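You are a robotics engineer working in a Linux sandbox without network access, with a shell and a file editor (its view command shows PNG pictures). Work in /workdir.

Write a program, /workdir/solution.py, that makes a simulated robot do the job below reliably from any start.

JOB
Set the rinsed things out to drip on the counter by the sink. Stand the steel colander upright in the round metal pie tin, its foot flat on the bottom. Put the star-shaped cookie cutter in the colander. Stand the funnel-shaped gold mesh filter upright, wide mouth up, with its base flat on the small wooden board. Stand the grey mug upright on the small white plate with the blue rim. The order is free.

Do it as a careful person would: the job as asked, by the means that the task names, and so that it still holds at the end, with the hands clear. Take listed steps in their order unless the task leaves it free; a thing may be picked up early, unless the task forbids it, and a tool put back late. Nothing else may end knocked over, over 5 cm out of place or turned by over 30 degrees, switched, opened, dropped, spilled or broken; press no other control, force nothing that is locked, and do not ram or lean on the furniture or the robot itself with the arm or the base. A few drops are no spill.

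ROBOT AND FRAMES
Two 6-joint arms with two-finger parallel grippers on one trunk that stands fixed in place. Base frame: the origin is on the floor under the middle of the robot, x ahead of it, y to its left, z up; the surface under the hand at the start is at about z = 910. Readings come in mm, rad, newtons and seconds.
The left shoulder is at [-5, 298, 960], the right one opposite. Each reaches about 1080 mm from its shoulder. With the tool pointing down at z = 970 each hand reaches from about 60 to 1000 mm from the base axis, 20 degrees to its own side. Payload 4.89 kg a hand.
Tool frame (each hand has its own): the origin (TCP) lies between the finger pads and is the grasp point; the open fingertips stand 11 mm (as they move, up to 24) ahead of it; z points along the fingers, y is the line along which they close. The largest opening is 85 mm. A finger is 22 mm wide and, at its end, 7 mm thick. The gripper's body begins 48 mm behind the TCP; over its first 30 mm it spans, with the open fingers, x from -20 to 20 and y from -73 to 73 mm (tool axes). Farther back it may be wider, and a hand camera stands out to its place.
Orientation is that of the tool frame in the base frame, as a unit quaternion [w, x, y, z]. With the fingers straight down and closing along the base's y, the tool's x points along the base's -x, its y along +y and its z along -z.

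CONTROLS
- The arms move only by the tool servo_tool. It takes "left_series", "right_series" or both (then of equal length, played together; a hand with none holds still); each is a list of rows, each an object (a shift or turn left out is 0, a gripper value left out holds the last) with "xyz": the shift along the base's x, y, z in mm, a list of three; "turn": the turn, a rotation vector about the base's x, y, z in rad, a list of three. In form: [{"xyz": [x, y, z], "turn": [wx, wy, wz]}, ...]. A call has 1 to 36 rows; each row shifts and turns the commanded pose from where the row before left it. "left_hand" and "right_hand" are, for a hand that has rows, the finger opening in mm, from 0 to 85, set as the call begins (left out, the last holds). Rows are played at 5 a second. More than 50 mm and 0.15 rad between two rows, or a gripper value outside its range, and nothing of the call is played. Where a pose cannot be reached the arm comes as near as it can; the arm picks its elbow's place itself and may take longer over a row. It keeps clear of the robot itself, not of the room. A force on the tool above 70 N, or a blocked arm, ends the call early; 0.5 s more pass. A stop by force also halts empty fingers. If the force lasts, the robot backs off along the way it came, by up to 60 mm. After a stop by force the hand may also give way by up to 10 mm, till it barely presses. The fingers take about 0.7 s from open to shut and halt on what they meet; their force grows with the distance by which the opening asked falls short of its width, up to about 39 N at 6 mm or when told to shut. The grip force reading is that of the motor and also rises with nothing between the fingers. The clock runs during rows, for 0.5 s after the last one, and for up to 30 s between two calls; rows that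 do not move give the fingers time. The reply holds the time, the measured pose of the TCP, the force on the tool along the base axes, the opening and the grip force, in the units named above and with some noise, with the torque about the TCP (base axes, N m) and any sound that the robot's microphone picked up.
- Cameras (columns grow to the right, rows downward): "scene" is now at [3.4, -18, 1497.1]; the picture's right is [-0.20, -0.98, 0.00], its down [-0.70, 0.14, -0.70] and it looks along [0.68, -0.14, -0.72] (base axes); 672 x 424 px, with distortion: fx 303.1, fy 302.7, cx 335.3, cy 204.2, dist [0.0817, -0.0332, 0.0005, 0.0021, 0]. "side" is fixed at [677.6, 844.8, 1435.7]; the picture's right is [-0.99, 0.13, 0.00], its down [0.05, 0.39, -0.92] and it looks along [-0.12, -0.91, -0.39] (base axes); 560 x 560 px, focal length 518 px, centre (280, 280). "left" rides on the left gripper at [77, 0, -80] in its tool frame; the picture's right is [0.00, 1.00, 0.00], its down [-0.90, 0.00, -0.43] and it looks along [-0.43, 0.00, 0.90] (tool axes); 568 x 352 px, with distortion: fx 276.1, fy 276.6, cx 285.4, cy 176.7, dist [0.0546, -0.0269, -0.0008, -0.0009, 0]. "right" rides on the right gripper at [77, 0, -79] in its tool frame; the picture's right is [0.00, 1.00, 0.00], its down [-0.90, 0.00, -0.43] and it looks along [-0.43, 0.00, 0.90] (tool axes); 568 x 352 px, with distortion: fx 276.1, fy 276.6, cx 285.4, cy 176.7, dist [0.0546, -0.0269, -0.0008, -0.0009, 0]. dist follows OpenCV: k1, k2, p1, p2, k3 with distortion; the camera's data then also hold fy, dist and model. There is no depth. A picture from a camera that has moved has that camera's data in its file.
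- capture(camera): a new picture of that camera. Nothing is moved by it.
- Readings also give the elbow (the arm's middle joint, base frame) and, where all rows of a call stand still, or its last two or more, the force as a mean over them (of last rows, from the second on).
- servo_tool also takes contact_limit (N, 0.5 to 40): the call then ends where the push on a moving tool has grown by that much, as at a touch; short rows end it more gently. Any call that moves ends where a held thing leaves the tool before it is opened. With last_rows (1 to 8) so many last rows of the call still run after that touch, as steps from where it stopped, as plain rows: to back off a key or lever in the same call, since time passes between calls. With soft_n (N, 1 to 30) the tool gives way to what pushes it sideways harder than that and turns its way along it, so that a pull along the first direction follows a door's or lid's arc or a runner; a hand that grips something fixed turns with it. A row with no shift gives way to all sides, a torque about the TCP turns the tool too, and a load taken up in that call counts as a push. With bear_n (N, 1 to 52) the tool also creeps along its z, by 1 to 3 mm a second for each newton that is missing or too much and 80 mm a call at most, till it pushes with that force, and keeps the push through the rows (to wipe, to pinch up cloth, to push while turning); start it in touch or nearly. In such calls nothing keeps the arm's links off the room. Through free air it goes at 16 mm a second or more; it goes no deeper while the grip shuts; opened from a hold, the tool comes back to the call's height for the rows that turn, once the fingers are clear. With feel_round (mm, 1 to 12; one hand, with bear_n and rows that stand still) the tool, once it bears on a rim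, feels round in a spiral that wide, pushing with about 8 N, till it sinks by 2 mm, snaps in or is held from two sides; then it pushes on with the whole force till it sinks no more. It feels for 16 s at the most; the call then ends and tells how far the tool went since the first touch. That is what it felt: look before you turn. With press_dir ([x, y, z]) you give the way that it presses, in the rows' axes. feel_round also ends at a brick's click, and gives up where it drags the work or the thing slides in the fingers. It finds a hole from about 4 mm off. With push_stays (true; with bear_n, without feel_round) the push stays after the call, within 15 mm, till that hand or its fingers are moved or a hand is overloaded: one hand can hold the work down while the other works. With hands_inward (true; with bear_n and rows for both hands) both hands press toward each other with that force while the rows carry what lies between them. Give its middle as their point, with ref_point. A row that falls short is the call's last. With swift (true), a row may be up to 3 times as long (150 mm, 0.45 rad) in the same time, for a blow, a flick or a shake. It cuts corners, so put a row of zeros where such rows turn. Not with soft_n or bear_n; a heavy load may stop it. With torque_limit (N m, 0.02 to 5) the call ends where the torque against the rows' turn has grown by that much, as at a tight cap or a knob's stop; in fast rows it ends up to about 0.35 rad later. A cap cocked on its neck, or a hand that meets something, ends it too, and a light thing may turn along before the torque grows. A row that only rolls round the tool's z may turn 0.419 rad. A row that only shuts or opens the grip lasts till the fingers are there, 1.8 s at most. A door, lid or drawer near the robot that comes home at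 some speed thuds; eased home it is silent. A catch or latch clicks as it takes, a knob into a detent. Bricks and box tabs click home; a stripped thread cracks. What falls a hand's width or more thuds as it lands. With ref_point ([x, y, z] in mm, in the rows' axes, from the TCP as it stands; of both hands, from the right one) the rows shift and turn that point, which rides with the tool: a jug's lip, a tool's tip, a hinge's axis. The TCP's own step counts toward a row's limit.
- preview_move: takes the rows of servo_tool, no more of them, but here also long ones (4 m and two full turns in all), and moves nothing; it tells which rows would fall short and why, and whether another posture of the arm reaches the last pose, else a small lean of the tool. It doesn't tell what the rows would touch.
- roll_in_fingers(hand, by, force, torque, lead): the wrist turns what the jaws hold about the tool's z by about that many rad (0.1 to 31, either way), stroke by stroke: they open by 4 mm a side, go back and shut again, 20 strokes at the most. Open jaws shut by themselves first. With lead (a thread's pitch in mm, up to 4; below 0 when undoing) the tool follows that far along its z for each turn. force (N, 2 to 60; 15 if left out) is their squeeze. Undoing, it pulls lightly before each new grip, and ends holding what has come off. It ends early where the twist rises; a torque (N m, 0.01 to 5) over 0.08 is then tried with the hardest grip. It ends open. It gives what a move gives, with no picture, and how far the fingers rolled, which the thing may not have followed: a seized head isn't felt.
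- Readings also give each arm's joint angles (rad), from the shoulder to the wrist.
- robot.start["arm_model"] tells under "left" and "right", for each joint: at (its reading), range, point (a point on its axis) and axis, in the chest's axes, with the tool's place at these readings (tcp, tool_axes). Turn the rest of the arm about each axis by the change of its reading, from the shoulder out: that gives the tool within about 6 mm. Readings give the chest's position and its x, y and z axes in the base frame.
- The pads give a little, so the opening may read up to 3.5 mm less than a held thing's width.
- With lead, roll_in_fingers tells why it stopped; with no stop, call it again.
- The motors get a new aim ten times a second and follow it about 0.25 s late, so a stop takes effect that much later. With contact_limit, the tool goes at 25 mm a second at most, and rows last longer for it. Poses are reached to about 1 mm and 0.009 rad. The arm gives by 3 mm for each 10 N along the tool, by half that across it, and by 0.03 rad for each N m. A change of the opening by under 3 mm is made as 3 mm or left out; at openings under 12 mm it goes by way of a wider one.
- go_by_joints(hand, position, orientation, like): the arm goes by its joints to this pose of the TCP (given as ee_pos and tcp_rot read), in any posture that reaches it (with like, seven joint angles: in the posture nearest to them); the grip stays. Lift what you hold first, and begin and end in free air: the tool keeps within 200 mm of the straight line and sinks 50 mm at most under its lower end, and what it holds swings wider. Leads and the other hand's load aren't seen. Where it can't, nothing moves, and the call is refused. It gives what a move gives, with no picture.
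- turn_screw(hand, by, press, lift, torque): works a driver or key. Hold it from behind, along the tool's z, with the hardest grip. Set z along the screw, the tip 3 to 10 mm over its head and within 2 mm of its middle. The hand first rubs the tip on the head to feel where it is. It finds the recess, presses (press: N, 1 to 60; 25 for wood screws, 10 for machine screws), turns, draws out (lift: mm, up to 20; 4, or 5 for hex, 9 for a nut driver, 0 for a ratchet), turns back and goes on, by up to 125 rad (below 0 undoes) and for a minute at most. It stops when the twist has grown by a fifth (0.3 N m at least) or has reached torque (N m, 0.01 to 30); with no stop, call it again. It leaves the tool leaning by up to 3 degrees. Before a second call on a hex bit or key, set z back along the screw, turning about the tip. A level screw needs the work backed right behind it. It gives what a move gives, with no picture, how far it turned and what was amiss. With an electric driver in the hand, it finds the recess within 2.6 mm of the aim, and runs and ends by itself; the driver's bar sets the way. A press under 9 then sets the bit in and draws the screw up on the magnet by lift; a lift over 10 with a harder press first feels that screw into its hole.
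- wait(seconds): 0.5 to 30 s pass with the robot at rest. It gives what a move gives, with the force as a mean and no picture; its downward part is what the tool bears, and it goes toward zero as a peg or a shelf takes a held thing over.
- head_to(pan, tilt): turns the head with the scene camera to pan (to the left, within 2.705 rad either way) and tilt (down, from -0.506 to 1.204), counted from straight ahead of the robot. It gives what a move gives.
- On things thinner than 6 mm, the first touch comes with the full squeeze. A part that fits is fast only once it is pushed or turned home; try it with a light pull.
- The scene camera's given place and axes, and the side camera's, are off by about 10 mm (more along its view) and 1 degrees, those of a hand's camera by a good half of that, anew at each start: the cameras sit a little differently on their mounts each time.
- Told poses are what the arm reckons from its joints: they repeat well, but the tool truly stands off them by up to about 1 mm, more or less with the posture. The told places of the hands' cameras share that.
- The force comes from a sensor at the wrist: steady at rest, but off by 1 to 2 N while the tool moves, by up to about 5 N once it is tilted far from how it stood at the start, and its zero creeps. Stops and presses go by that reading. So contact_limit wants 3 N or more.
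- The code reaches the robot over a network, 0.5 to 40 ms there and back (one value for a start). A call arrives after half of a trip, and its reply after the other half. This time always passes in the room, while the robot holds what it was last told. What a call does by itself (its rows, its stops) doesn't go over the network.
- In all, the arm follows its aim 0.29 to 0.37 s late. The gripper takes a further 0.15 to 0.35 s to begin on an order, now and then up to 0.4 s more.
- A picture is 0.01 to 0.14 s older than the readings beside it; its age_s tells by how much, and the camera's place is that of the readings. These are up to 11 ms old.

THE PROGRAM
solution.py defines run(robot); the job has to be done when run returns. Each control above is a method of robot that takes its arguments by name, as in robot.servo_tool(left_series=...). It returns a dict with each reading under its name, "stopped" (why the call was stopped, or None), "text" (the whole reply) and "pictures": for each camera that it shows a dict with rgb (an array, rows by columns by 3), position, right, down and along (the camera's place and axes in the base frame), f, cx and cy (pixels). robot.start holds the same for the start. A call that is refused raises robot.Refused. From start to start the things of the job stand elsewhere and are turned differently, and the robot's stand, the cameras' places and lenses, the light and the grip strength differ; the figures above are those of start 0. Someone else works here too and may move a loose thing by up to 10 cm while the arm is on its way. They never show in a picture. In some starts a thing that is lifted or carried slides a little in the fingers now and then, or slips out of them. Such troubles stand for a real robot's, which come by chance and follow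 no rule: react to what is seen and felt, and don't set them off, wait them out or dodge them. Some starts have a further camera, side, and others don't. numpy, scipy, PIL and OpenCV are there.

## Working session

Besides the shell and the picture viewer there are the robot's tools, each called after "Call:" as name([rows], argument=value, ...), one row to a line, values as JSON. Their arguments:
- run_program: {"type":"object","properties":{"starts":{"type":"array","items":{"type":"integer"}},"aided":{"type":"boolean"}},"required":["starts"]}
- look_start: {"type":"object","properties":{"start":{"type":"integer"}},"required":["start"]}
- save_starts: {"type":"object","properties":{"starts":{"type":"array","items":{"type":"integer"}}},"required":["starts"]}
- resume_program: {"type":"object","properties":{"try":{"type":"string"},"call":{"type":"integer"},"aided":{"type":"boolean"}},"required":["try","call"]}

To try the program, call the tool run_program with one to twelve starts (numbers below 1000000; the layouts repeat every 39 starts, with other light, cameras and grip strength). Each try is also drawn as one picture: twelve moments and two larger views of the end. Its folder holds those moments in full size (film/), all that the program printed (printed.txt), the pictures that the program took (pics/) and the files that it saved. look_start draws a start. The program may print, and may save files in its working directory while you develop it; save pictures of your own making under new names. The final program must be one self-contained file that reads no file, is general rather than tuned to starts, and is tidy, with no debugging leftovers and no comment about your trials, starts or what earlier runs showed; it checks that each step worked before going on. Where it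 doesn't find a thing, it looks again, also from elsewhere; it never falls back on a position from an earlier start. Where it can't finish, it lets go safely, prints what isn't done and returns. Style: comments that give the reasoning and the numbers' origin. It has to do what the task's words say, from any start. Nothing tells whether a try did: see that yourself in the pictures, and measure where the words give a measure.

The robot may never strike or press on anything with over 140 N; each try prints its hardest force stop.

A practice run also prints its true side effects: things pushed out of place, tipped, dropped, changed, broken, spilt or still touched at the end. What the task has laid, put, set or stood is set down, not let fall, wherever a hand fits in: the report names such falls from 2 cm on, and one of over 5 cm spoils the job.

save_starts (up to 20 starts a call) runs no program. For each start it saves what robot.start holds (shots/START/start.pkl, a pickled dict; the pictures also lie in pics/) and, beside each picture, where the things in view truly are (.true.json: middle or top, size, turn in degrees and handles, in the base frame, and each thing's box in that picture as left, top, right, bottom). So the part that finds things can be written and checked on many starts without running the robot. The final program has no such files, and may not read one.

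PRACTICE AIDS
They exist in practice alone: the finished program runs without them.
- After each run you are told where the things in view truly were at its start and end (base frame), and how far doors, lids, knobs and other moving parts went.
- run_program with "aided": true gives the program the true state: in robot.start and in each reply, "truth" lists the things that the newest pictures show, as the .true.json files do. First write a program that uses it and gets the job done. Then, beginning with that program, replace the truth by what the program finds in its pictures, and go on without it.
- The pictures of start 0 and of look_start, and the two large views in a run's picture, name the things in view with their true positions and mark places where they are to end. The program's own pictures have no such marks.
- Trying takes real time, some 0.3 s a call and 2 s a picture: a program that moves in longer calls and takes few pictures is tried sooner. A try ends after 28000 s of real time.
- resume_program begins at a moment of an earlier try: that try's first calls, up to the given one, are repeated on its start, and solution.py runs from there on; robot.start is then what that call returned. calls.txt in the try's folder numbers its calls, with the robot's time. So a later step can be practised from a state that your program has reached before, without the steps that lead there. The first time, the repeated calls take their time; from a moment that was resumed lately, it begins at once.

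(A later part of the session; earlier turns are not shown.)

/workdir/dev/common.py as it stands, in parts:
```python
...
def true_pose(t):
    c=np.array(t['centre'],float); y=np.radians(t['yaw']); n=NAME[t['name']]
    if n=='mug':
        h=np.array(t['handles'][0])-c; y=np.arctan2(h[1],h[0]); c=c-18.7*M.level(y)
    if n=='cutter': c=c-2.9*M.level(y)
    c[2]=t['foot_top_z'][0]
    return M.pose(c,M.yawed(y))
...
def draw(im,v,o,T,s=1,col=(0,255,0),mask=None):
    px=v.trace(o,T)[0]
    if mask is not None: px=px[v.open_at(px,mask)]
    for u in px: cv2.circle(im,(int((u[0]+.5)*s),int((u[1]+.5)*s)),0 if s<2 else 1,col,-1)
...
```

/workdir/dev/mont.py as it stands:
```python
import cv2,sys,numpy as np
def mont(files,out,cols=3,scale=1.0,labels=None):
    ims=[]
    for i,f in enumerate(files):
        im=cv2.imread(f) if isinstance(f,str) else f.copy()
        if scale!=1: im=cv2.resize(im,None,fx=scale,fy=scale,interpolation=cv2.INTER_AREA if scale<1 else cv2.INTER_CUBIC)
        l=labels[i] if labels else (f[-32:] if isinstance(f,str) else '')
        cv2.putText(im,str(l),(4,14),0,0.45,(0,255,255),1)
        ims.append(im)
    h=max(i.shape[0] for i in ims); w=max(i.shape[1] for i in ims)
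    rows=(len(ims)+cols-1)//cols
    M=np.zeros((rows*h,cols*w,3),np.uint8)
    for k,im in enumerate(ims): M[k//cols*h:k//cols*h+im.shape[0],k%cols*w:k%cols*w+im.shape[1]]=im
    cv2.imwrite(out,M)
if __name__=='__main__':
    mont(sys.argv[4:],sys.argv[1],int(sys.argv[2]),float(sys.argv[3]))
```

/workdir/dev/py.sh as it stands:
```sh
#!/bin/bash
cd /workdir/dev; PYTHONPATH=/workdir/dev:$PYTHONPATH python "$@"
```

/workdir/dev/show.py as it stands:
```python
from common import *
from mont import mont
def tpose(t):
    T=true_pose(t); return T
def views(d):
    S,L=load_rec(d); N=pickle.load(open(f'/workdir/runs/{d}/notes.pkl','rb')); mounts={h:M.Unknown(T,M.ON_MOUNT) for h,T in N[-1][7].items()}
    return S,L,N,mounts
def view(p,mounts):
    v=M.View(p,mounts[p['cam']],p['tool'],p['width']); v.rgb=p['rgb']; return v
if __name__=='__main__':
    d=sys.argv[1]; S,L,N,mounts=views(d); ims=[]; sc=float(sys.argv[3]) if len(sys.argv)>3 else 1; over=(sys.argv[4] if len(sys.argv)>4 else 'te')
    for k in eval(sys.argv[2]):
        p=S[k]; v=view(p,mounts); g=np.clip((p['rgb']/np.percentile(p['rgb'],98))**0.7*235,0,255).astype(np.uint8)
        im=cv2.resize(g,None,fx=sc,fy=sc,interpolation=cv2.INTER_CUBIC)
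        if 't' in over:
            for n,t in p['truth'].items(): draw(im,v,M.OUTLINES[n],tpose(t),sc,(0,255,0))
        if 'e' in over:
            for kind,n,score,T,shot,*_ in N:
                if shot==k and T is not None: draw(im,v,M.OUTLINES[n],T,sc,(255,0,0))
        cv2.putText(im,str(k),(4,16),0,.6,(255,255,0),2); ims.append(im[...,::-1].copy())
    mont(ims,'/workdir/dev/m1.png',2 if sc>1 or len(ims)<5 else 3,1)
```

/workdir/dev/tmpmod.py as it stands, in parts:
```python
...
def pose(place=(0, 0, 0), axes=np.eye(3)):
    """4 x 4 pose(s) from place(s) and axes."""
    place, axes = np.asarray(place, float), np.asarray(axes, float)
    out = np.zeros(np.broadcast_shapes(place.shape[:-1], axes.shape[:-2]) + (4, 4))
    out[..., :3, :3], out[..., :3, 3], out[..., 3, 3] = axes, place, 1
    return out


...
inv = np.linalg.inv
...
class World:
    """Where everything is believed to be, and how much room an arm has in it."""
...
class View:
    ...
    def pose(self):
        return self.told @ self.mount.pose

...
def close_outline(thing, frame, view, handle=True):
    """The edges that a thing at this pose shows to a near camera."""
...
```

View /workdir/dev/m1.png

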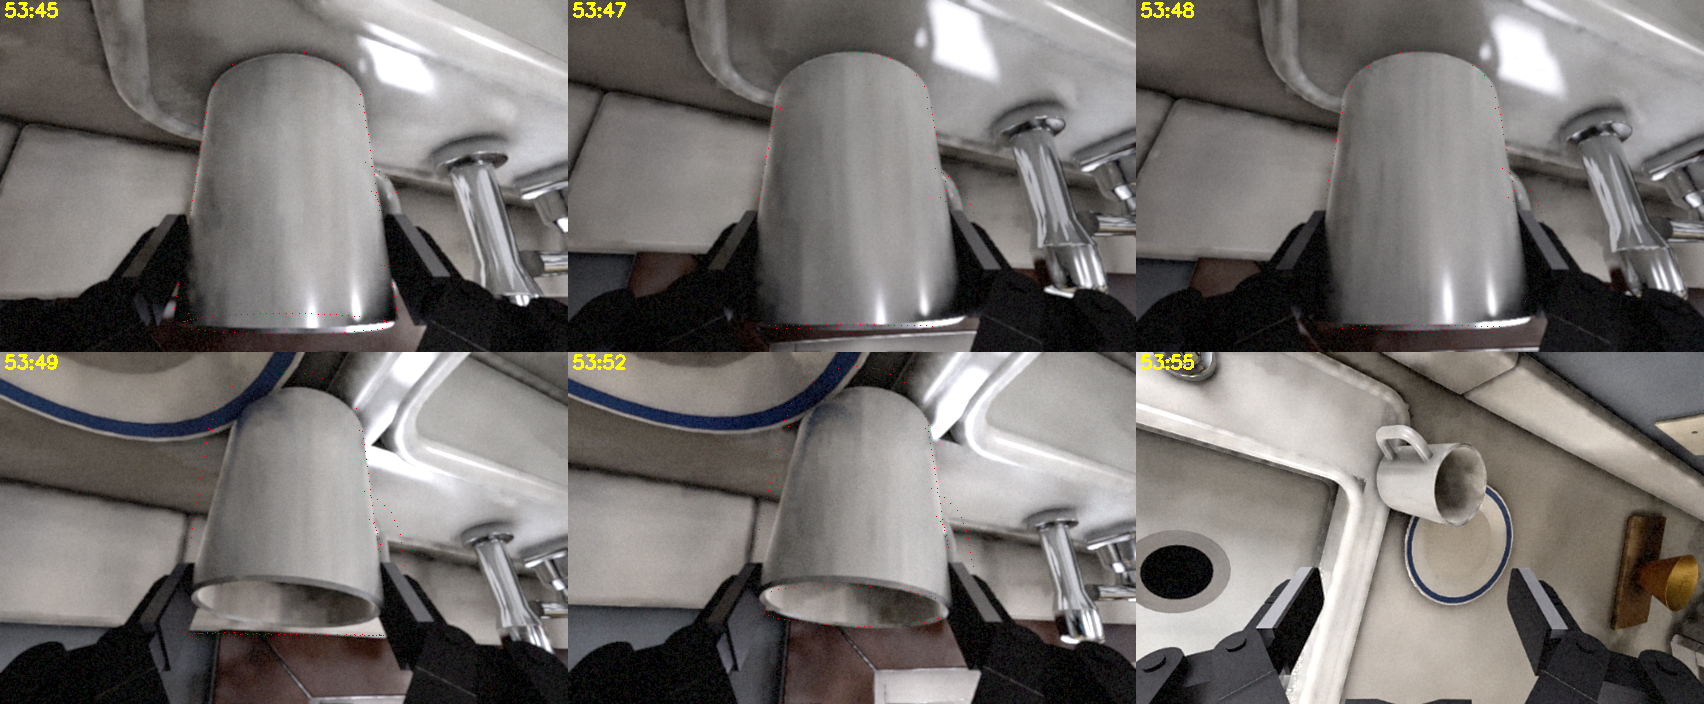

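```bash
cd /workdir/dev; cat > show3.py <<'EOF'
from show import *
ims=[]
for a in sys.argv[1:]:
    d,k=a.split(':'); k=int(k); S,L,N,mounts=views(d); p=S[k]; v=view(p,mounts); w=M.World()
    im=np.clip((p['rgb']/np.percentile(p['rgb'],98))**0.6*235,0,255).astype(np.uint8); sc=2
    im=cv2.resize(im,None,fx=sc,fy=sc,interpolation=cv2.INTER_CUBIC)
    T=true_pose(p['truth']['mug']); draw(im,v,M.close_outline(w.things['mug'],T,v),T,sc,(255,0,0))
    print(a,'eye',(M.inv(T)@v.pose)[:3,3],'mount',mounts[p['cam']].pose[:3,3])
    im=im[60:,280:860]
    cv2.putText(im,a[9:],(4,16),0,.6,(255,255,0),2); ims.append(im[...,::-1].copy())
mont(ims,'/workdir/dev/m1.png',3,1)
EOF
rm m1.png; ./py.sh show3.py 020_start53:45 018_start51:38 018_start63:44
```

```text
020_start53:45 eye [-61.3 100.6  87.7] mount [-0.4  8.8 -7.2]
018_start51:38 eye [-73.7  84.7  60.2] mount [-2.3 -3.5  0.5]
018_start63:44 eye [-52.1  89.5  85.3] mount [ 3.3 -2.9 11. ]
```

View /workdir/dev/m1.png

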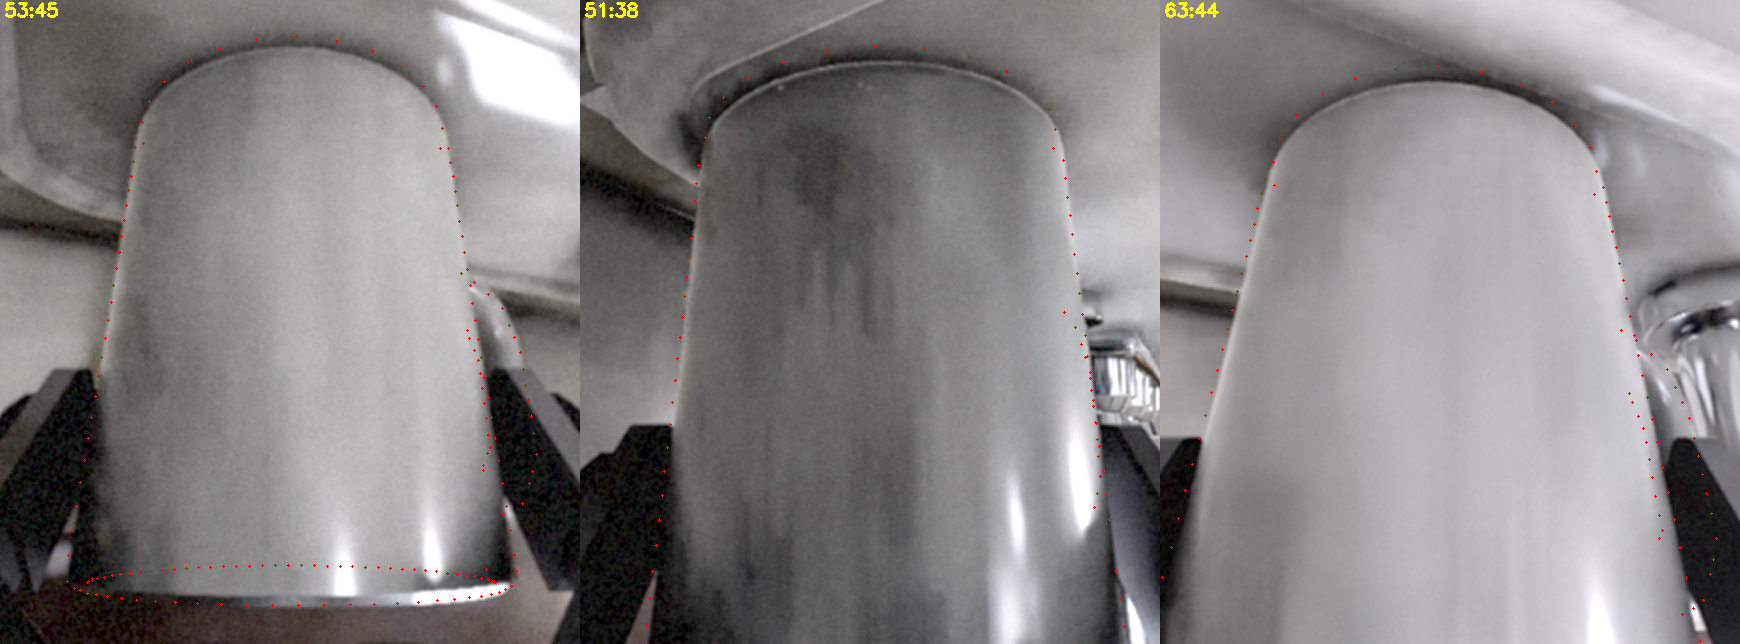

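```bash
cd /workdir/dev; wc -l parts/*; cat parts/p0_head* parts/p2_world*
```

```text
   106 parts/p0_head.py
   100 parts/p1_arm.py
   374 parts/p2_world.py
   245 parts/p3_see.py
   296 parts/p4_find.py
   357 parts/p5_plan.py
    98 parts/p6_rig.py
   313 parts/p7_eyes.py
   273 parts/p8_job.py
  2162 total
"""Set the rinsed things out to drip.

The program finds the kitchen and the seven things by fitting their known
outlines to pictures, then moves four of them: it pinches each one, carries it
low and upright, sets it down by touch and looks at the result.

Units are mm, rad, N and s, in the robot's base frame unless a name says
otherwise.  The sizes of things and furniture were measured in pictures; where
they stand is found anew in every run.
"""
import contextlib
import itertools
from dataclasses import dataclass, field, replace
from functools import cached_property

import cv2
import numpy as np
from scipy import ndimage
from scipy.sparse.csgraph import dijkstra
from scipy.spatial.distance import cdist
from scipy.spatial.transform import Rotation

UP = np.array([0.0, 0.0, 1.0])
rad = np.radians


class Trouble(Exception):
    """A step did not work out; the message says what was seen or felt."""


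class NoRoom(Trouble):
    """No clear way was found, so nothing was moved."""


class Stuck(Trouble):
    """Trying again will not help till something else has changed."""


class Slipped(Trouble):
    """What was held has left the fingers."""


# ---------------------------------------------------------------- geometry

def unit(v):
    return v / np.maximum(np.linalg.norm(v, axis=-1, keepdims=True), 1e-9)


def dot(a, b):
    return (a * b).sum(-1)


def level(angle):
    """Level unit vector(s) that point this way."""
    return np.stack([np.cos(angle), np.sin(angle), np.zeros_like(angle, float)], -1)


def turn(vector):
    """Rotation matrices of rotation vectors, in any batch shape."""
    vector = np.asarray(vector, float)
    return Rotation.from_rotvec(vector.reshape(-1, 3)).as_matrix().reshape(vector.shape + (3,))


def yawed(angle):
    return turn(np.multiply.outer(angle, UP))


def turn_between(start, end):
    return Rotation.from_matrix(end @ start.T).as_rotvec()


def pose(place=(0, 0, 0), axes=np.eye(3)):
    """4 x 4 pose(s) from place(s) and axes."""
    place, axes = np.asarray(place, float), np.asarray(axes, float)
    out = np.zeros(np.broadcast_shapes(place.shape[:-1], axes.shape[:-2]) + (4, 4))
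    out[..., :3, :3], out[..., :3, 3], out[..., 3, 3] = axes, place, 1
    return out


def apply(frame, points):
    """Points given in a frame, in its parent's axes; frames may come as a batch."""
    return points @ np.swapaxes(frame[..., :3, :3], -1, -2) + frame[..., None, :3, 3]


def shifted(frame, by):
    return pose(frame[..., :3, 3] + by, frame[..., :3, :3])


def apart(a, b):
    """The distance and the angle between two poses."""
    return np.linalg.norm(a[:3, 3] - b[:3, 3]), np.linalg.norm(turn_between(a[:3, :3], b[:3, :3]))


def heading(frame):
    """How a frame is turned about the vertical, once it is righted the shortest way."""
    return np.arctan2(frame[1, 0] - frame[0, 1], frame[0, 0] + frame[1, 1])


def lean(frame):
    """Angle between a frame's z and the vertical."""
    return np.arccos(np.clip(frame[..., 2, 2], -1, 1))


inv = np.linalg.inv


# ---------------------------------------------------------------- the kitchen and the things
# The kitchen's own frame lies on the floor under the counter's inner corner:
# x toward the back wall, y along the counter toward the sink.

COUNTER, LEDGE = 910.0, 921.0       # heights of the counter and of the sink's ledge
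SINK = (50, 588, 770, 1600)         # the ledge's outline: x from, to, y from, to
BASINS = (75, 475, 790, 1600)
WALL = 612.0                        # face of the backsplash


def box(x0, x1, y0, y1, z0, z1, origin=(0, 0, 0), angle=0.0, rounded=0.0):
    """(pose, half sizes, edge radius) of a box with these limits in a frame that may be turned."""
    low, high = np.array([x0, y0, z0], float), np.array([x1, y1, z1], float)
    return pose(origin, yawed(angle)) @ pose((low + high) / 2), (high - low) / 2, rounded


WORKTOPS = [box(0, 640, -640, 2200, 0, COUNTER), box(-750, 0, -640, 0, 0, COUNTER),
            box(*SINK, 800, LEDGE)]
FURNITURE = [
    box(WALL, 900, -640, 2200, 0, 2400),                          # wall with switches
    box(308, 640, -10, 716, 1303, 2200),                          # wall cabinet
    box(286, 640, -10, 700, 1330, 2200),                          # its doors
    box(255, 640, -10, 700, 1560, 2200),                          # their handles
    box(-20, 400, -430, 10, 1303, 2200, (310, -6, 0), rad(-45)),  # corner cabinet
    box(-750, 30, -640, -285, 1303, 2200),                        # cabinets of the side wall
    box(-5, 340, -480, 8, COUNTER, 1186, (304, -14, 0), rad(-45)),  # microwave
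    box(-45, 0, -480, -270, 940, 1170, (304, -14, 0), rad(-45)),  # its handle and dials
    box(565, 640, -50, 20, COUNTER, 1100),                        # its plug and lead
    box(555, 640, 740, 1700, 1120, 2200),                         # curtains
    box(488, 556, 998, 1360, LEDGE, 1008),                        # taps
    box(-20, 215, -18, 18, 1085, 1228, (523, 1174, 0), rad(-135)),  # spout
    box(-20, 20, -20, 20, LEDGE, 1100, (523, 1174, 0)),           # its foot
    box(-17, 17, -17, 17, 900, 1040, (522, 976, 0), rounded=16),  # sprayer
]
# The robot's mast with the head, and the deck that carries the arms (base frame).
TRUNK = [box(-150, 70, -95, 95, 0, 1600), box(-250, 200, -560, 560, 0, 800)]


def box_gap(frame, half, rounded, points):
    """Distance of points from a box, below 0 inside it."""
    out = np.abs((points - frame[:3, 3]) @ frame[:3, :3]) - half + rounded
    return np.linalg.norm(np.maximum(out, 0), axis=-1) + np.minimum(out.max(-1), 0) - rounded


def ring(radius, height, count=72, oval=0.0):
    """Points round a level circle; with oval, so much longer along x and shorter along y."""
    angle = np.arange(count) * 2 * np.pi / count
    return level(angle) * [radius + oval, radius - oval, 0] + height * UP


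def chain(corners, step):
    """Points at most a step apart along a line through these corners."""
    corners = np.asarray(corners, float)
    legs = [np.linspace(a, b, int(np.ceil(np.linalg.norm(b - a) / step)), endpoint=False)
            for a, b in zip(corners, corners[1:])]
    return np.vstack(legs + [corners[-1:]])


@dataclass(eq=False)
class Thing:
    """A loose thing.  Its frame lies in the middle of its foot, with x toward a handle."""
    name: str
    profile: list            # (radius, height) along the middle of its wall, out from the axis
    wall: float              # half the wall's thickness
    floor: float             # height of its inner bottom
    handles: np.ndarray = field(default_factory=lambda: np.empty((0, 3)))
    handle_radius: float = 0.0
    pose: np.ndarray = None
    # Its pose over the spot that it stands on.  Only the cutter may stay as it fell.
    rest: np.ndarray = field(default_factory=lambda: np.eye(4))

    @property
    def footing(self):
        return self.pose @ inv(self.rest)

    @property
    def place(self):
        return self.footing[:3, 3]

    @property
    def stance(self):
        """x, y, z of its foot, and its yaw."""
        return np.r_[self.place, heading(self.footing)]

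    @property
    def radius(self):
        return max(r for r, _ in self.profile) + self.wall

    @property
    def height(self):
        return max(z for _, z in self.profile) + self.wall

    @property
    def side(self):
        """The profile from the foot's edge up."""
        return np.array(self.profile[2 if self.name == "colander" else 1:], float)

    @property
    def foot(self):
        return self.side[0, 0]

    def pose_at(self, stance):
        return pose(stance[..., :3], yawed(stance[..., 3])) @ self.rest

    def resting(self, axes):
        """Its pose with these axes when its lowest point is at the origin's level."""
        return pose((self.wall - (self.hull @ axes[2]).min()) * UP, axes)

    def encloses(self, points):
        """Whether points in its own frame are inside its wall, were that to go on upward."""
        radii, heights = self.side.T
        return (np.hypot(points[..., 0], points[..., 1])
                < np.interp(points[..., 2], heights, radii, left=0) - 1)

    def hides(self, points, eye):
        """Whether its own wall lies between these points and an eye, all in its own frame."""
        step = self.radius / 25
        rays = points + step * np.arange(3, 70)[:, None, None] * unit(eye - points)
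        inside = self.encloses(rays)
        walled = (rays[..., 2] < self.height - 3) & ((rays[..., 2] > 1) | (self.floor > 0))
        return ((inside[1:] != inside[:-1]) & walled[1:] & walled[:-1]).any(0)

    def covers(self, places, radius=None):
        """Whether places lie over the thing, or within this radius of its axis."""
        return np.linalg.norm((places - self.place)[..., :2], axis=-1) < (radius or self.radius)

    @cached_property
    def hull(self):
        """Points on its wall, 18 mm apart at most, in its own frame."""
        return np.vstack([ring(r, z, int(r / 2.8) + 4) for r, z in chain(self.profile[1:], 18)])

    @cached_property
    def balls(self):
        return (np.vstack([self.hull, self.handles]),
                np.r_[[self.wall] * len(self.hull), [self.handle_radius] * len(self.handles)])

    def body_gap(self, local):
        flat = np.stack([np.hypot(local[:, 0], local[:, 1]), local[:, 2]], -1)[:, None]
        corners = np.array(self.profile, float)
        start, leg = corners[:-1], np.diff(corners, axis=0)
        along = np.clip(dot(flat - start, leg) / dot(leg, leg), 0, 1)
        return np.linalg.norm(flat - start - along[..., None] * leg, axis=-1).min(-1) - self.wall

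    def gap(self, points):
        """Distance of points (n x 3) from the thing."""
        local = apply(inv(self.pose), points)
        gap = self.body_gap(local)
        for centre in self.handles:
            gap = np.minimum(gap, np.linalg.norm(local - centre, axis=-1) - self.handle_radius)
        return gap


def star(height):
    """The corners of the cutter's wall, once round, from a point on its x."""
    radii = np.where(np.arange(11) % 2, 14.0, 29.5)
    return level(np.arange(11) * np.pi / 5) * radii[:, None] + height * UP


class Cutter(Thing):
    @cached_property
    def hull(self):
        return np.vstack([star(1), star(19)])

    def encloses(self, points):
        point, notch = star(0)[:2]
        folded = np.abs((np.arctan2(points[..., 1], points[..., 0]) + rad(36)) % rad(72) - rad(36))
        inward = np.cross(UP, notch - point)
        return np.hypot(points[..., 0], points[..., 1]) * (level(folded) @ inward) > point @ inward


class Board(Thing):
    HALF = np.array([60.0, 120.0, 6.0])

    @property
    def hull(self):
        return np.array(list(itertools.product((-1, 1), (-1, 1), (0, 2)))) * self.HALF

    def covers(self, places, radius=None):
        return (np.abs((places - self.place) @ self.pose[:3, :2]) < self.HALF[:2]).all(-1)

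    def body_gap(self, local):
        return box_gap(pose(6 * UP), self.HALF, 0, local)


COLANDER_LOOP = np.array([(111, -36, 120), (140, -31, 121), (147.5, -22, 121),
                          (147.5, 22, 121), (140, 31, 121), (111, 36, 120)], float)
MUG_LOOP = np.array([(39, 0, 80.2), (54, 0, 81), (63, 0, 78.3), (69.4, 0, 69), (69.6, 0, 43),
                     (65.5, 0, 32.5), (57, 0, 27.5), (39, 0, 22.5)])


def make_things():
    loop = chain(COLANDER_LOOP, 14)
    things = [
        Thing("colander", [(0, 21), (54, 21), (60, 1.5), (54, 21.1), (76, 37), (92, 58),
                           (103, 84), (113, 121), (118.5, 123.5)], 1.5, 22.5,
              np.vstack([loop, -loop * [1, 1, -1]]), 5.0),
        Thing("pie tin", [(0, 2.3), (70, 2.3), (90, 16), (108, 31.5)], 2.3, 4.6),
        Cutter("cutter", [(0, 19), (29.5, 19), (29.5, 1)], 1.0, 0.0),
        Thing("filter", [(0, 1), (22, 1), (54.5, 68)], 1.0, 2.0),
        Board("board", [(0, 6), (128, 6)], 6.0, 12.0),
        Thing("mug", [(0, 2), (36, 2), (37.7, 93)], 2.0, 6.0, chain(MUG_LOOP, 14), 7.5),
        Thing("plate", [(0, 4), (50, 4), (84, 13.5)], 3.5, 7.6),
    ]
    return {thing.name: thing for thing in things}


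# What goes where, and what else a thing may come to stand on if it slips out of the fingers.
GOALS = {"cutter": "colander", "colander": "pie tin", "filter": "board", "mug": "plate"}
HOLDERS = {"cutter": ("colander", "pie tin", "board", "plate"), "colander": ("pie tin",),
           "filter": ("board", "plate"), "mug": ("plate",)}


# How far a thing may sink in the fingers between two looks.  The colander's weight levers
# the pinch open, and the cutter is hidden by the pads.
SAG = {"colander": 16.0, "cutter": 16.0, "filter": 8.0, "mug": 8.0}


@dataclass
class Grip:
    tool: np.ndarray         # in the thing's frame
    opening: float           # on the way in and out
    closed: float            # about what the fingers will read
    way_in: float            # the fingers come and go along their own axis, this far
    awkward: float           # a cost, in mm of gap that it would be worth to avoid it
    # How far the load may stray between two looks: x, y, z and the turns about the pads' middle.
    play: tuple = (2, 1, 3, .1, .1, .02)


class Load:
    """A thing with the hand and the grip that take it."""

    def __init__(self, thing, hand, grip):
        self.thing, self.hand, self.grip = thing, hand, grip
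        self.in_hand = inv(grip.tool)        # its pose in the tool frame, as last seen
        self.sag = SAG[thing.name]
        self.sight = None                    # the last picture of it, and its pose then
        self.trail = []                      # the stances that it has come by since it was lifted

    def tool_at(self, stance):
        """The tool pose(s) that hold it upright at stance(s)."""
        return self.thing.pose_at(stance) @ inv(self.in_hand)


class World:
    """Where everything is believed to be, and how much room an arm has in it."""
    FAR = 60.0               # gaps are not told apart beyond this

    def __init__(self):
        self.kitchen = None
        self.surveyed = False
        self.things = make_things()
        self.arms = {}       # hand: (joint angles, opening)
        self.doubted = set()  # things that may not be where they were last seen
        self.failed = []     # tool poses of the grips that came to nothing
        self.astray = set()  # things that left the fingers unplanned, and may rest in any way

    def known(self):
        return [thing for thing in self.things.values() if thing.pose is not None]

    def holder(self, thing, place):
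        """What a thing at this place is in or on, if not on the worktop."""
        under = [other for other in self.holders(thing) if other.covers(place)
                 and 0.6 * other.floor - 1 < place[2] - other.place[2] < other.floor + 40]
        return max(under, key=lambda other: other.place[2] + other.floor, default=None)

    def riders(self, thing):
        """What is carried along with a thing."""
        return [other for other in self.known()
                if thing.name in GOALS and self.holder(other, other.place) is thing]

    def move(self, thing, to):
        """Give a thing a new pose; what it holds goes along."""
        for rider in self.riders(thing):
            rider.pose = to @ inv(thing.pose) @ rider.pose
        thing.pose = to

    def holders(self, thing):
        return [self.things[name] for name in HOLDERS.get(thing.name, ())
                if self.things[name].pose is not None]

    def levels(self, thing):
        """(holder, height, area of the kitchen) for all that a thing may stand on."""
        found = [(None, COUNTER, (0, WALL, -640, SINK[2])), (None, LEDGE, SINK)]
        for other in self.holders(thing):
            x, y, _ = self.in_kitchen(other.place)
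            found.append((other, other.place[2] + other.floor,
                          np.array([x, x, y, y]) + other.radius * np.array([-1, 1, -1, 1])))
        return found

    def free_for(self, thing, places, holder):
        """Where the middle of a thing can be: on its holder, or beside the other things."""
        if holder:
            return holder.covers(places)
        free = ~self.over(BASINS, places, -20)
        for other in self.known():
            if other is not thing and thing not in self.holders(other):
                free &= ~other.covers(places, other.foot)
        return free

    def in_kitchen(self, points):
        return (points - self.kitchen[:3, 3]) @ self.kitchen[:3, :3]

    def over(self, area, points, margin=0.0):
        x, y, _ = np.moveaxis(self.in_kitchen(points), -1, 0)
        return ((x > area[0] - margin) & (x < area[1] + margin)
                & (y > area[2] - margin) & (y < area[3] + margin))

    def ground(self, points):
        return np.where(self.over(SINK, points), LEDGE, COUNTER)

    def room(self, hand, joints, width, load=None, at=(), alone=False, but=()):
        """The smallest gap round the arm and its load, for a batch of joint angles.

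        at names the things that the hand is working at: the pads and the load may touch
        them and the worktop, and the rest of the gripper may come 8 mm nearer to them.
        alone takes the other arm as parked, which it will be when this one moves.  The things
        in but are left out.
        """
        tool, centres, radii = arm_balls(hand, joints, width)
        index, gripper = np.arange(len(radii)), len(hand_balls(width))
        allowance = np.select([index < PADS, index < gripper], [self.FAR, 8.0], 0.0)
        # The robot halts of itself where the gripper comes near its own arm.
        own = (np.linalg.norm(centres[:, :gripper, None] - centres[:, None, gripper + OWN_ARM], axis=-1)
               - radii[:gripper, None] - radii[gripper + OWN_ARM] - OWN_GAP).min((1, 2))
        if load:
            points, sizes = load.thing.balls
            sunk = apply(tool @ load.in_hand, points) - load.sag * UP
            centres = np.concatenate([centres, sunk], -2)
            radii, allowance = np.r_[radii, sizes], np.r_[allowance, 0 * sizes + self.FAR]
        gaps = np.full(centres.shape[:2], self.FAR)

        def meet(low, high, gap_of, allowed=0.0):
            pad = radii[:, None] + self.FAR
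            near = ((centres > low - pad) & (centres < high + pad)).all(-1)
            less = np.broadcast_to(radii - allowed, gaps.shape)[near]
            gaps[near] = np.minimum(gaps[near], gap_of(centres[near]) - less)

        def meet_box(frame, half, rounded=0.0, **how):
            span = np.abs(frame[:3, :3]) @ half
            meet(frame[:3, 3] - span, frame[:3, 3] + span,
                 lambda points: box_gap(frame, half, rounded, points), **how)

        for frame, *size in WORKTOPS:
            meet_box(self.kitchen @ frame, *size, allowed=allowance * bool(at))
        for frame, *size in FURNITURE:
            # From the first pictures alone the kitchen may be 12 mm off.
            meet_box(self.kitchen @ frame, *size, allowed=0 if self.surveyed else -12)
        for part in TRUNK:
            meet_box(*part)
        carried = [load.thing, *self.riders(load.thing)] if load else []
        for thing in self.known():
            if thing not in (*carried, *but):
                points = apply(thing.pose, thing.balls[0])
                meet(points.min(0), points.max(0), thing.gap, allowance * (thing.name in at))
        if not self.surveyed:
            # Till the things have been looked for, keep above the tallest one: the colander in the tin.
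            meet_box(self.kitchen @ WORKTOPS[0][0], WORKTOPS[0][1] + 130 * UP)
        for other, (angles, opening) in self.arms.items():
            if other != hand:
                angles = PARKED if alone else angles
                _, theirs, sizes = arm_balls(other, angles, opening)
                theirs, sizes = theirs[sizes > 12], sizes[sizes > 12] + 25
                theirs, sizes = np.vstack([theirs, arm_at(other, angles)[0][:3, 3]]), np.r_[sizes, 70]
                meet((theirs - sizes[:, None]).min(0), (theirs + sizes[:, None]).max(0),
                     lambda points: (cdist(points, theirs) - sizes).min(-1))
        # The ends of the joints' use count as walls too, at 500 mm a rad.
        return np.min([gaps.min(-1), own, 10 + 500 * spare(joints)], 0)


def spare(joints):
    """How far the joints are inside their range of use."""
    return np.minimum(joints - JOINT_USE[:, 0], JOINT_USE[:, 1] - joints).min(-1)
```

```bash
cd /workdir/dev; cat parts/p3_see*
```

```text
# ---------------------------------------------------------------- pictures and outlines
# Everything is found by its edges, in logarithmic channels: their steps do not
# change with the brightness or the colour cast of a camera.

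LIGHT, WARMTH = 0, 1


@dataclass
class Outline:
    """Points on edges, in the frame of what they belong to."""
    points: np.ndarray
    along: np.ndarray        # the way that the edge runs
    across: np.ndarray       # the way across it
    channel: np.ndarray
    rise: np.ndarray         # +1 or -1 if the channel rises or falls that way, 0 if either
    aside: np.ndarray        # for tubes: their flanks are seen this far beside the points

    def __add__(self, other):
        return Outline(*(np.concatenate(pair) for pair in zip(vars(self).values(), vars(other).values())))

    def __getitem__(self, which):
        return Outline(*(part[which] for part in vars(self).values()))

    def moved(self, frame):
        return replace(self, points=apply(frame, self.points), along=self.along @ frame[:3, :3].T,
                       across=self.across @ frame[:3, :3].T)


def edge(points, channel=LIGHT, rise=0, aside=0.0, face=UP):
    """An outline through these points; across is to its right, seen from the face's side."""
    along = unit(np.gradient(points, axis=0))
    same = np.ones(len(points), int)
    return Outline(points, along, unit(np.cross(along, face)),
                   same * channel, same * rise, same * float(aside))


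def sides(corners, step, **kind):
    """Straight edges between corners, without the corners themselves."""
    legs = [edge(chain([a, b], step)[1:-1], **kind) for a, b in zip(corners, corners[1:])]
    return sum(legs[1:], legs[0])


def tube(points, radius):
    return edge(points, aside=radius) + edge(points, aside=-radius)


def pad_outline(width):
    """The light grey flanks of the two pads, which face the hand camera (tool frame)."""
    x, front, back, parts = 11.0, fingertip(width) - 2.9, fingertip(width) - 37.9, []
    for s in (-1, 1):
        inner, outer = s * (width / 2 + 1.3), s * (width / 2 + 6.6)
        how = dict(step=1.2, face=np.array([s, 0.0, 0.0]))
        parts += [sides([(x, outer, front - 11), (x, outer, back), (x, inner, back),
                         (x, inner, front)], rise=1, **how),
                  sides([(x, inner, front), (x, outer, front)], **how)]
    return sum(parts[1:], parts[0])


class View:
    """One picture.  mount is the correction to the told camera pose, shared by its camera."""

    def __init__(self, picture, mount, tool=None, width=None):
        axes = np.array([picture["right"], picture["down"], picture["along"]], float).T
        self.told = pose(picture["position"], Rotation.from_matrix(axes).as_matrix())
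        self.mount, self.tool, self.width = mount, tool, width
        self.focal = np.array([picture["f"], picture.get("fy", picture["f"])])
        self.middle = np.array([picture["cx"], picture["cy"]])
        self.lens = picture.get("dist", np.zeros(5))
        rgb = cv2.GaussianBlur(np.asarray(picture["rgb"], np.float32), (0, 0), 0.7)
        # The added floor keeps the grain of dark parts from looking like edges.
        rgb += 3 + 0.2 * np.median(rgb)
        warmth = np.log((rgb[..., 0] + rgb[..., 1]) / (2 * rgb[..., 2]))
        self.channels = np.dstack([np.log(rgb.mean(-1)), warmth - np.median(warmth)])
        self.slopes = [slopes(self.channels[..., c], 0.7) for c in (LIGHT, WARMTH)]
        self.grain = np.array([np.median(np.linalg.norm(s, axis=-1)) for s in self.slopes])
        self.size = np.array(rgb.shape[1::-1])
        self.blocked = np.zeros(rgb.shape[:2], np.uint8)

    @property
    def pose(self):
        return self.told @ self.mount.pose

    def pixels(self, seen):
        """Pixels of points in camera axes; far off the picture for what the lens cannot see."""
        flat = seen[..., :2] / np.maximum(seen[..., 2:], 1e-3)
        x, y = flat[..., 0], flat[..., 1]
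        k1, k2, p1, p2, k3 = self.lens
        r2 = np.minimum(x * x + y * y, 2.0)
        grow = 1 + r2 * (k1 + r2 * (k2 + r2 * k3))
        skew = np.where(r2 < 2.0, 2 * (p1 * y + p2 * x), 0)
        bent = flat * (grow + skew)[..., None] + r2[..., None] * [p2, p1]
        return np.clip(bent * self.focal + self.middle, -3000, 3000).astype(np.float32)

    def project(self, points):
        return self.pixels((points - self.pose[:3, 3]) @ self.pose[:3, :3])

    def paint_balls(self, mask, centres, radii):
        seen = apply(inv(self.pose), centres)
        sphere = np.vstack([ring(np.cos(a), np.sin(a), 10) for a in (-1.1, -0.4, 0.4, 1.1)])
        for centre, radius in zip(seen, radii):
            if centre[2] > radius:
                self.paint_hull(mask, centre + 1.1 * radius * sphere)

    def paint_hull(self, mask, seen):
        seen = seen[seen[:, 2] > 5]
        if len(seen) > 2:
            cv2.fillConvexPoly(mask, cv2.convexHull(self.pixels(seen).astype(np.int32)), 1)

    def trace(self, outline, frame):
        """An outline in this picture: pixels, edge normals, and the points in camera axes."""
        local = inv(self.pose) @ frame
        seen = apply(local, outline.points)
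        pixels = self.pixels(seen)
        run, over = (self.pixels(apply(local, outline.points + way)) - pixels
                     for way in (outline.along, outline.across))
        normal = unit(run[..., ::-1] * [1, -1])
        normal *= np.where(dot(normal, over) < 0, -1, 1)[..., None]
        scale = self.focal[0] / np.maximum(seen[..., 2], 1e-3)
        return pixels + normal * (outline.aside * scale)[..., None], normal, seen

    def open_at(self, pixels, mask):
        inside = ((pixels > 3) & (pixels < self.size - 4)).all(-1)
        return inside & (sample(mask, pixels, cv2.INTER_NEAREST) == 0)

    def support(self, outline, pixels, normal):
        """From -1 to 1: how well the picture bears an edge out at these pixels; clutter gives 0."""
        warm = outline.channel == WARMTH
        slope = np.where(warm[:, None], *(sample(self.slopes[c], pixels) for c in (WARMTH, LIGHT)))
        rise, total = dot(slope, normal), dot(slope, slope)
        full = total + (2 * self.grain[outline.channel] + FAINT)**2
        return np.where(outline.rise == 0, 2 * rise**2 - total,
                        outline.rise * rise * np.abs(rise)) / full

    def match(self, outline, frame, mask):
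        """Summed support for an outline at a pose (or batch), and how many points were seen."""
        pixels, normal, _ = self.trace(outline, frame)
        seen = self.open_at(pixels, mask)
        return (self.support(outline, pixels, normal) * seen).sum(-1), seen.sum(-1)


# Edges count once they are steeper than the grain and than 1 % a pixel.
FAINT = 0.01


def slopes(image, blur):
    image = cv2.GaussianBlur(image, (0, 0), blur)
    return np.dstack([cv2.Sobel(image, cv2.CV_32F, 1, 0), cv2.Sobel(image, cv2.CV_32F, 0, 1)]) / 8


def sample(image, pixels, how=cv2.INTER_LINEAR):
    maps = np.asarray(pixels, np.float32).reshape(-1, pixels.shape[-2], 2)
    values = cv2.remap(image, maps, None, how, borderMode=cv2.BORDER_REPLICATE)
    return values.reshape(pixels.shape[:-1] + image.shape[2:])


@dataclass(eq=False)
class Unknown:
    """A pose to be fitted, with how far each of x, y, z and the three turns may stray."""
    pose: np.ndarray
    spread: tuple = (0,) * 6

    def __post_init__(self):
        self.prior = self.pose.copy()


@dataclass
class Sighting:
    view: View
    what: Unknown
    outline: Outline
    mask: np.ndarray


def nearest_edges(sighting, reach):
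    """Offsets (mm) from an outline to the best edges within reach, with their derivatives."""
    view, outline = sighting.view, sighting.outline
    pixels, normal, seen = view.trace(outline, sighting.what.pose)
    keep = view.open_at(pixels, sighting.mask)
    if not keep.any():
        return None
    outline, pixels, normal, seen = outline[keep], pixels[keep], normal[keep], seen[keep]
    scale = view.focal[0] / seen[:, 2]
    steps = np.linspace(-1, 1, 33)[:, None]
    span = np.clip(reach * scale, 1.5, 14)
    probes = pixels + (steps * span)[..., None] * normal
    rise = np.where(outline.channel == WARMTH,
                    *(dot(sample(view.slopes[c], probes), normal) for c in (WARMTH, LIGHT)))
    rise = np.where(outline.rise == 0, np.abs(rise), rise * outline.rise)
    support = view.support(outline, probes, normal)
    peak = (rise[1:-1] >= rise[2:]) & (rise[1:-1] > rise[:-2])
    merit = (np.maximum(support, 0) * np.sqrt(np.abs(rise)) * np.exp(-1.5 * steps**2))[1:-1] * peak
    best, each = merit.argmax(0) + 1, np.arange(len(pixels))
    offset = steps[best, 0] * span / scale
    # An edge is good to half a pixel, and the outlines to about 0.7 mm.
    weight = np.maximum(support[best, each], 0) * (merit.max(0) > 0) / (0.5 + (0.5 / scale)**2)
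    push = np.c_[normal, -dot(normal, seen[:, :2]) / seen[:, 2]]
    own = push @ (inv(view.pose) @ sighting.what.pose)[:3, :3]
    return (offset, weight, np.c_[own, np.cross(outline.points, own)],
            -np.c_[push, np.cross(seen, push)])


def fit(sightings, free, reaches=(5, 4, 3, 2.5, 2, 2)):
    """Move the free poses (things, kitchen, camera mounts) till the outlines lie on edges."""
    slot = {unknown: np.arange(6) + 6 * i for i, unknown in enumerate(free)}
    firmness = 1 / np.maximum(np.concatenate([u.spread for u in free]), 1e-6)**2
    for reach in reaches:
        strayed = [inv(u.prior) @ u.pose for u in free]
        matrix = np.diag(firmness)
        vector = -firmness * np.concatenate(
            [np.r_[s[:3, 3], turn_between(np.eye(3), s[:3, :3])] for s in strayed])
        for sighting in sightings:
            found = nearest_edges(sighting, reach)
            if found is None:
                continue
            offset, weight, by_pose, by_mount = found
            # Errors along one outline hang together: it counts as 30 points at most.
            weight = weight / (1 + (2 * offset / reach)**2) * min(1, 30 / len(offset))
            rows = np.zeros((len(offset), len(vector)))
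            for unknown, part in ((sighting.what, by_pose), (sighting.view.mount, by_mount)):
                if unknown in slot:
                    rows[:, slot[unknown]] = part
            matrix += rows.T @ (rows * weight[:, None])
            vector += rows.T @ (weight * offset)
        step = np.linalg.solve(matrix, vector)
        for unknown in free:
            move = step[slot[unknown]]
            unknown.pose = unknown.pose @ pose(move[:3], turn(move[3:]))


def fit_mount(view):
    """Find how a hand camera sits on its mount from where its picture shows the pads."""
    outline, clear = pad_outline(view.width), 0 * view.blocked
    # The camera may sit 12 mm to a side and, more along its view, 24 mm ahead or back.
    sideways, ahead = np.arange(-12, 12.1, 0.8), np.arange(-24, 24.1, 1.5)
    shifts = np.array(list(itertools.product(sideways, sideways, ahead)))
    trials = shifted(view.tool, -shifts @ view.pose[:3, :3].T)
    scores = np.concatenate([view.match(outline[::2], part, clear)[0]
                             for part in np.array_split(trials, 8)])
    view.mount.pose = view.mount.pose @ pose(shifts[scores.argmax()])
    fit([Sighting(view, Unknown(view.tool), outline, clear)], [view.mount],
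        (1.5, 1.5, 1.2, 1, 1, 1))
    total, count = view.match(outline, view.tool, clear)
    return total / max(count, 1)
```

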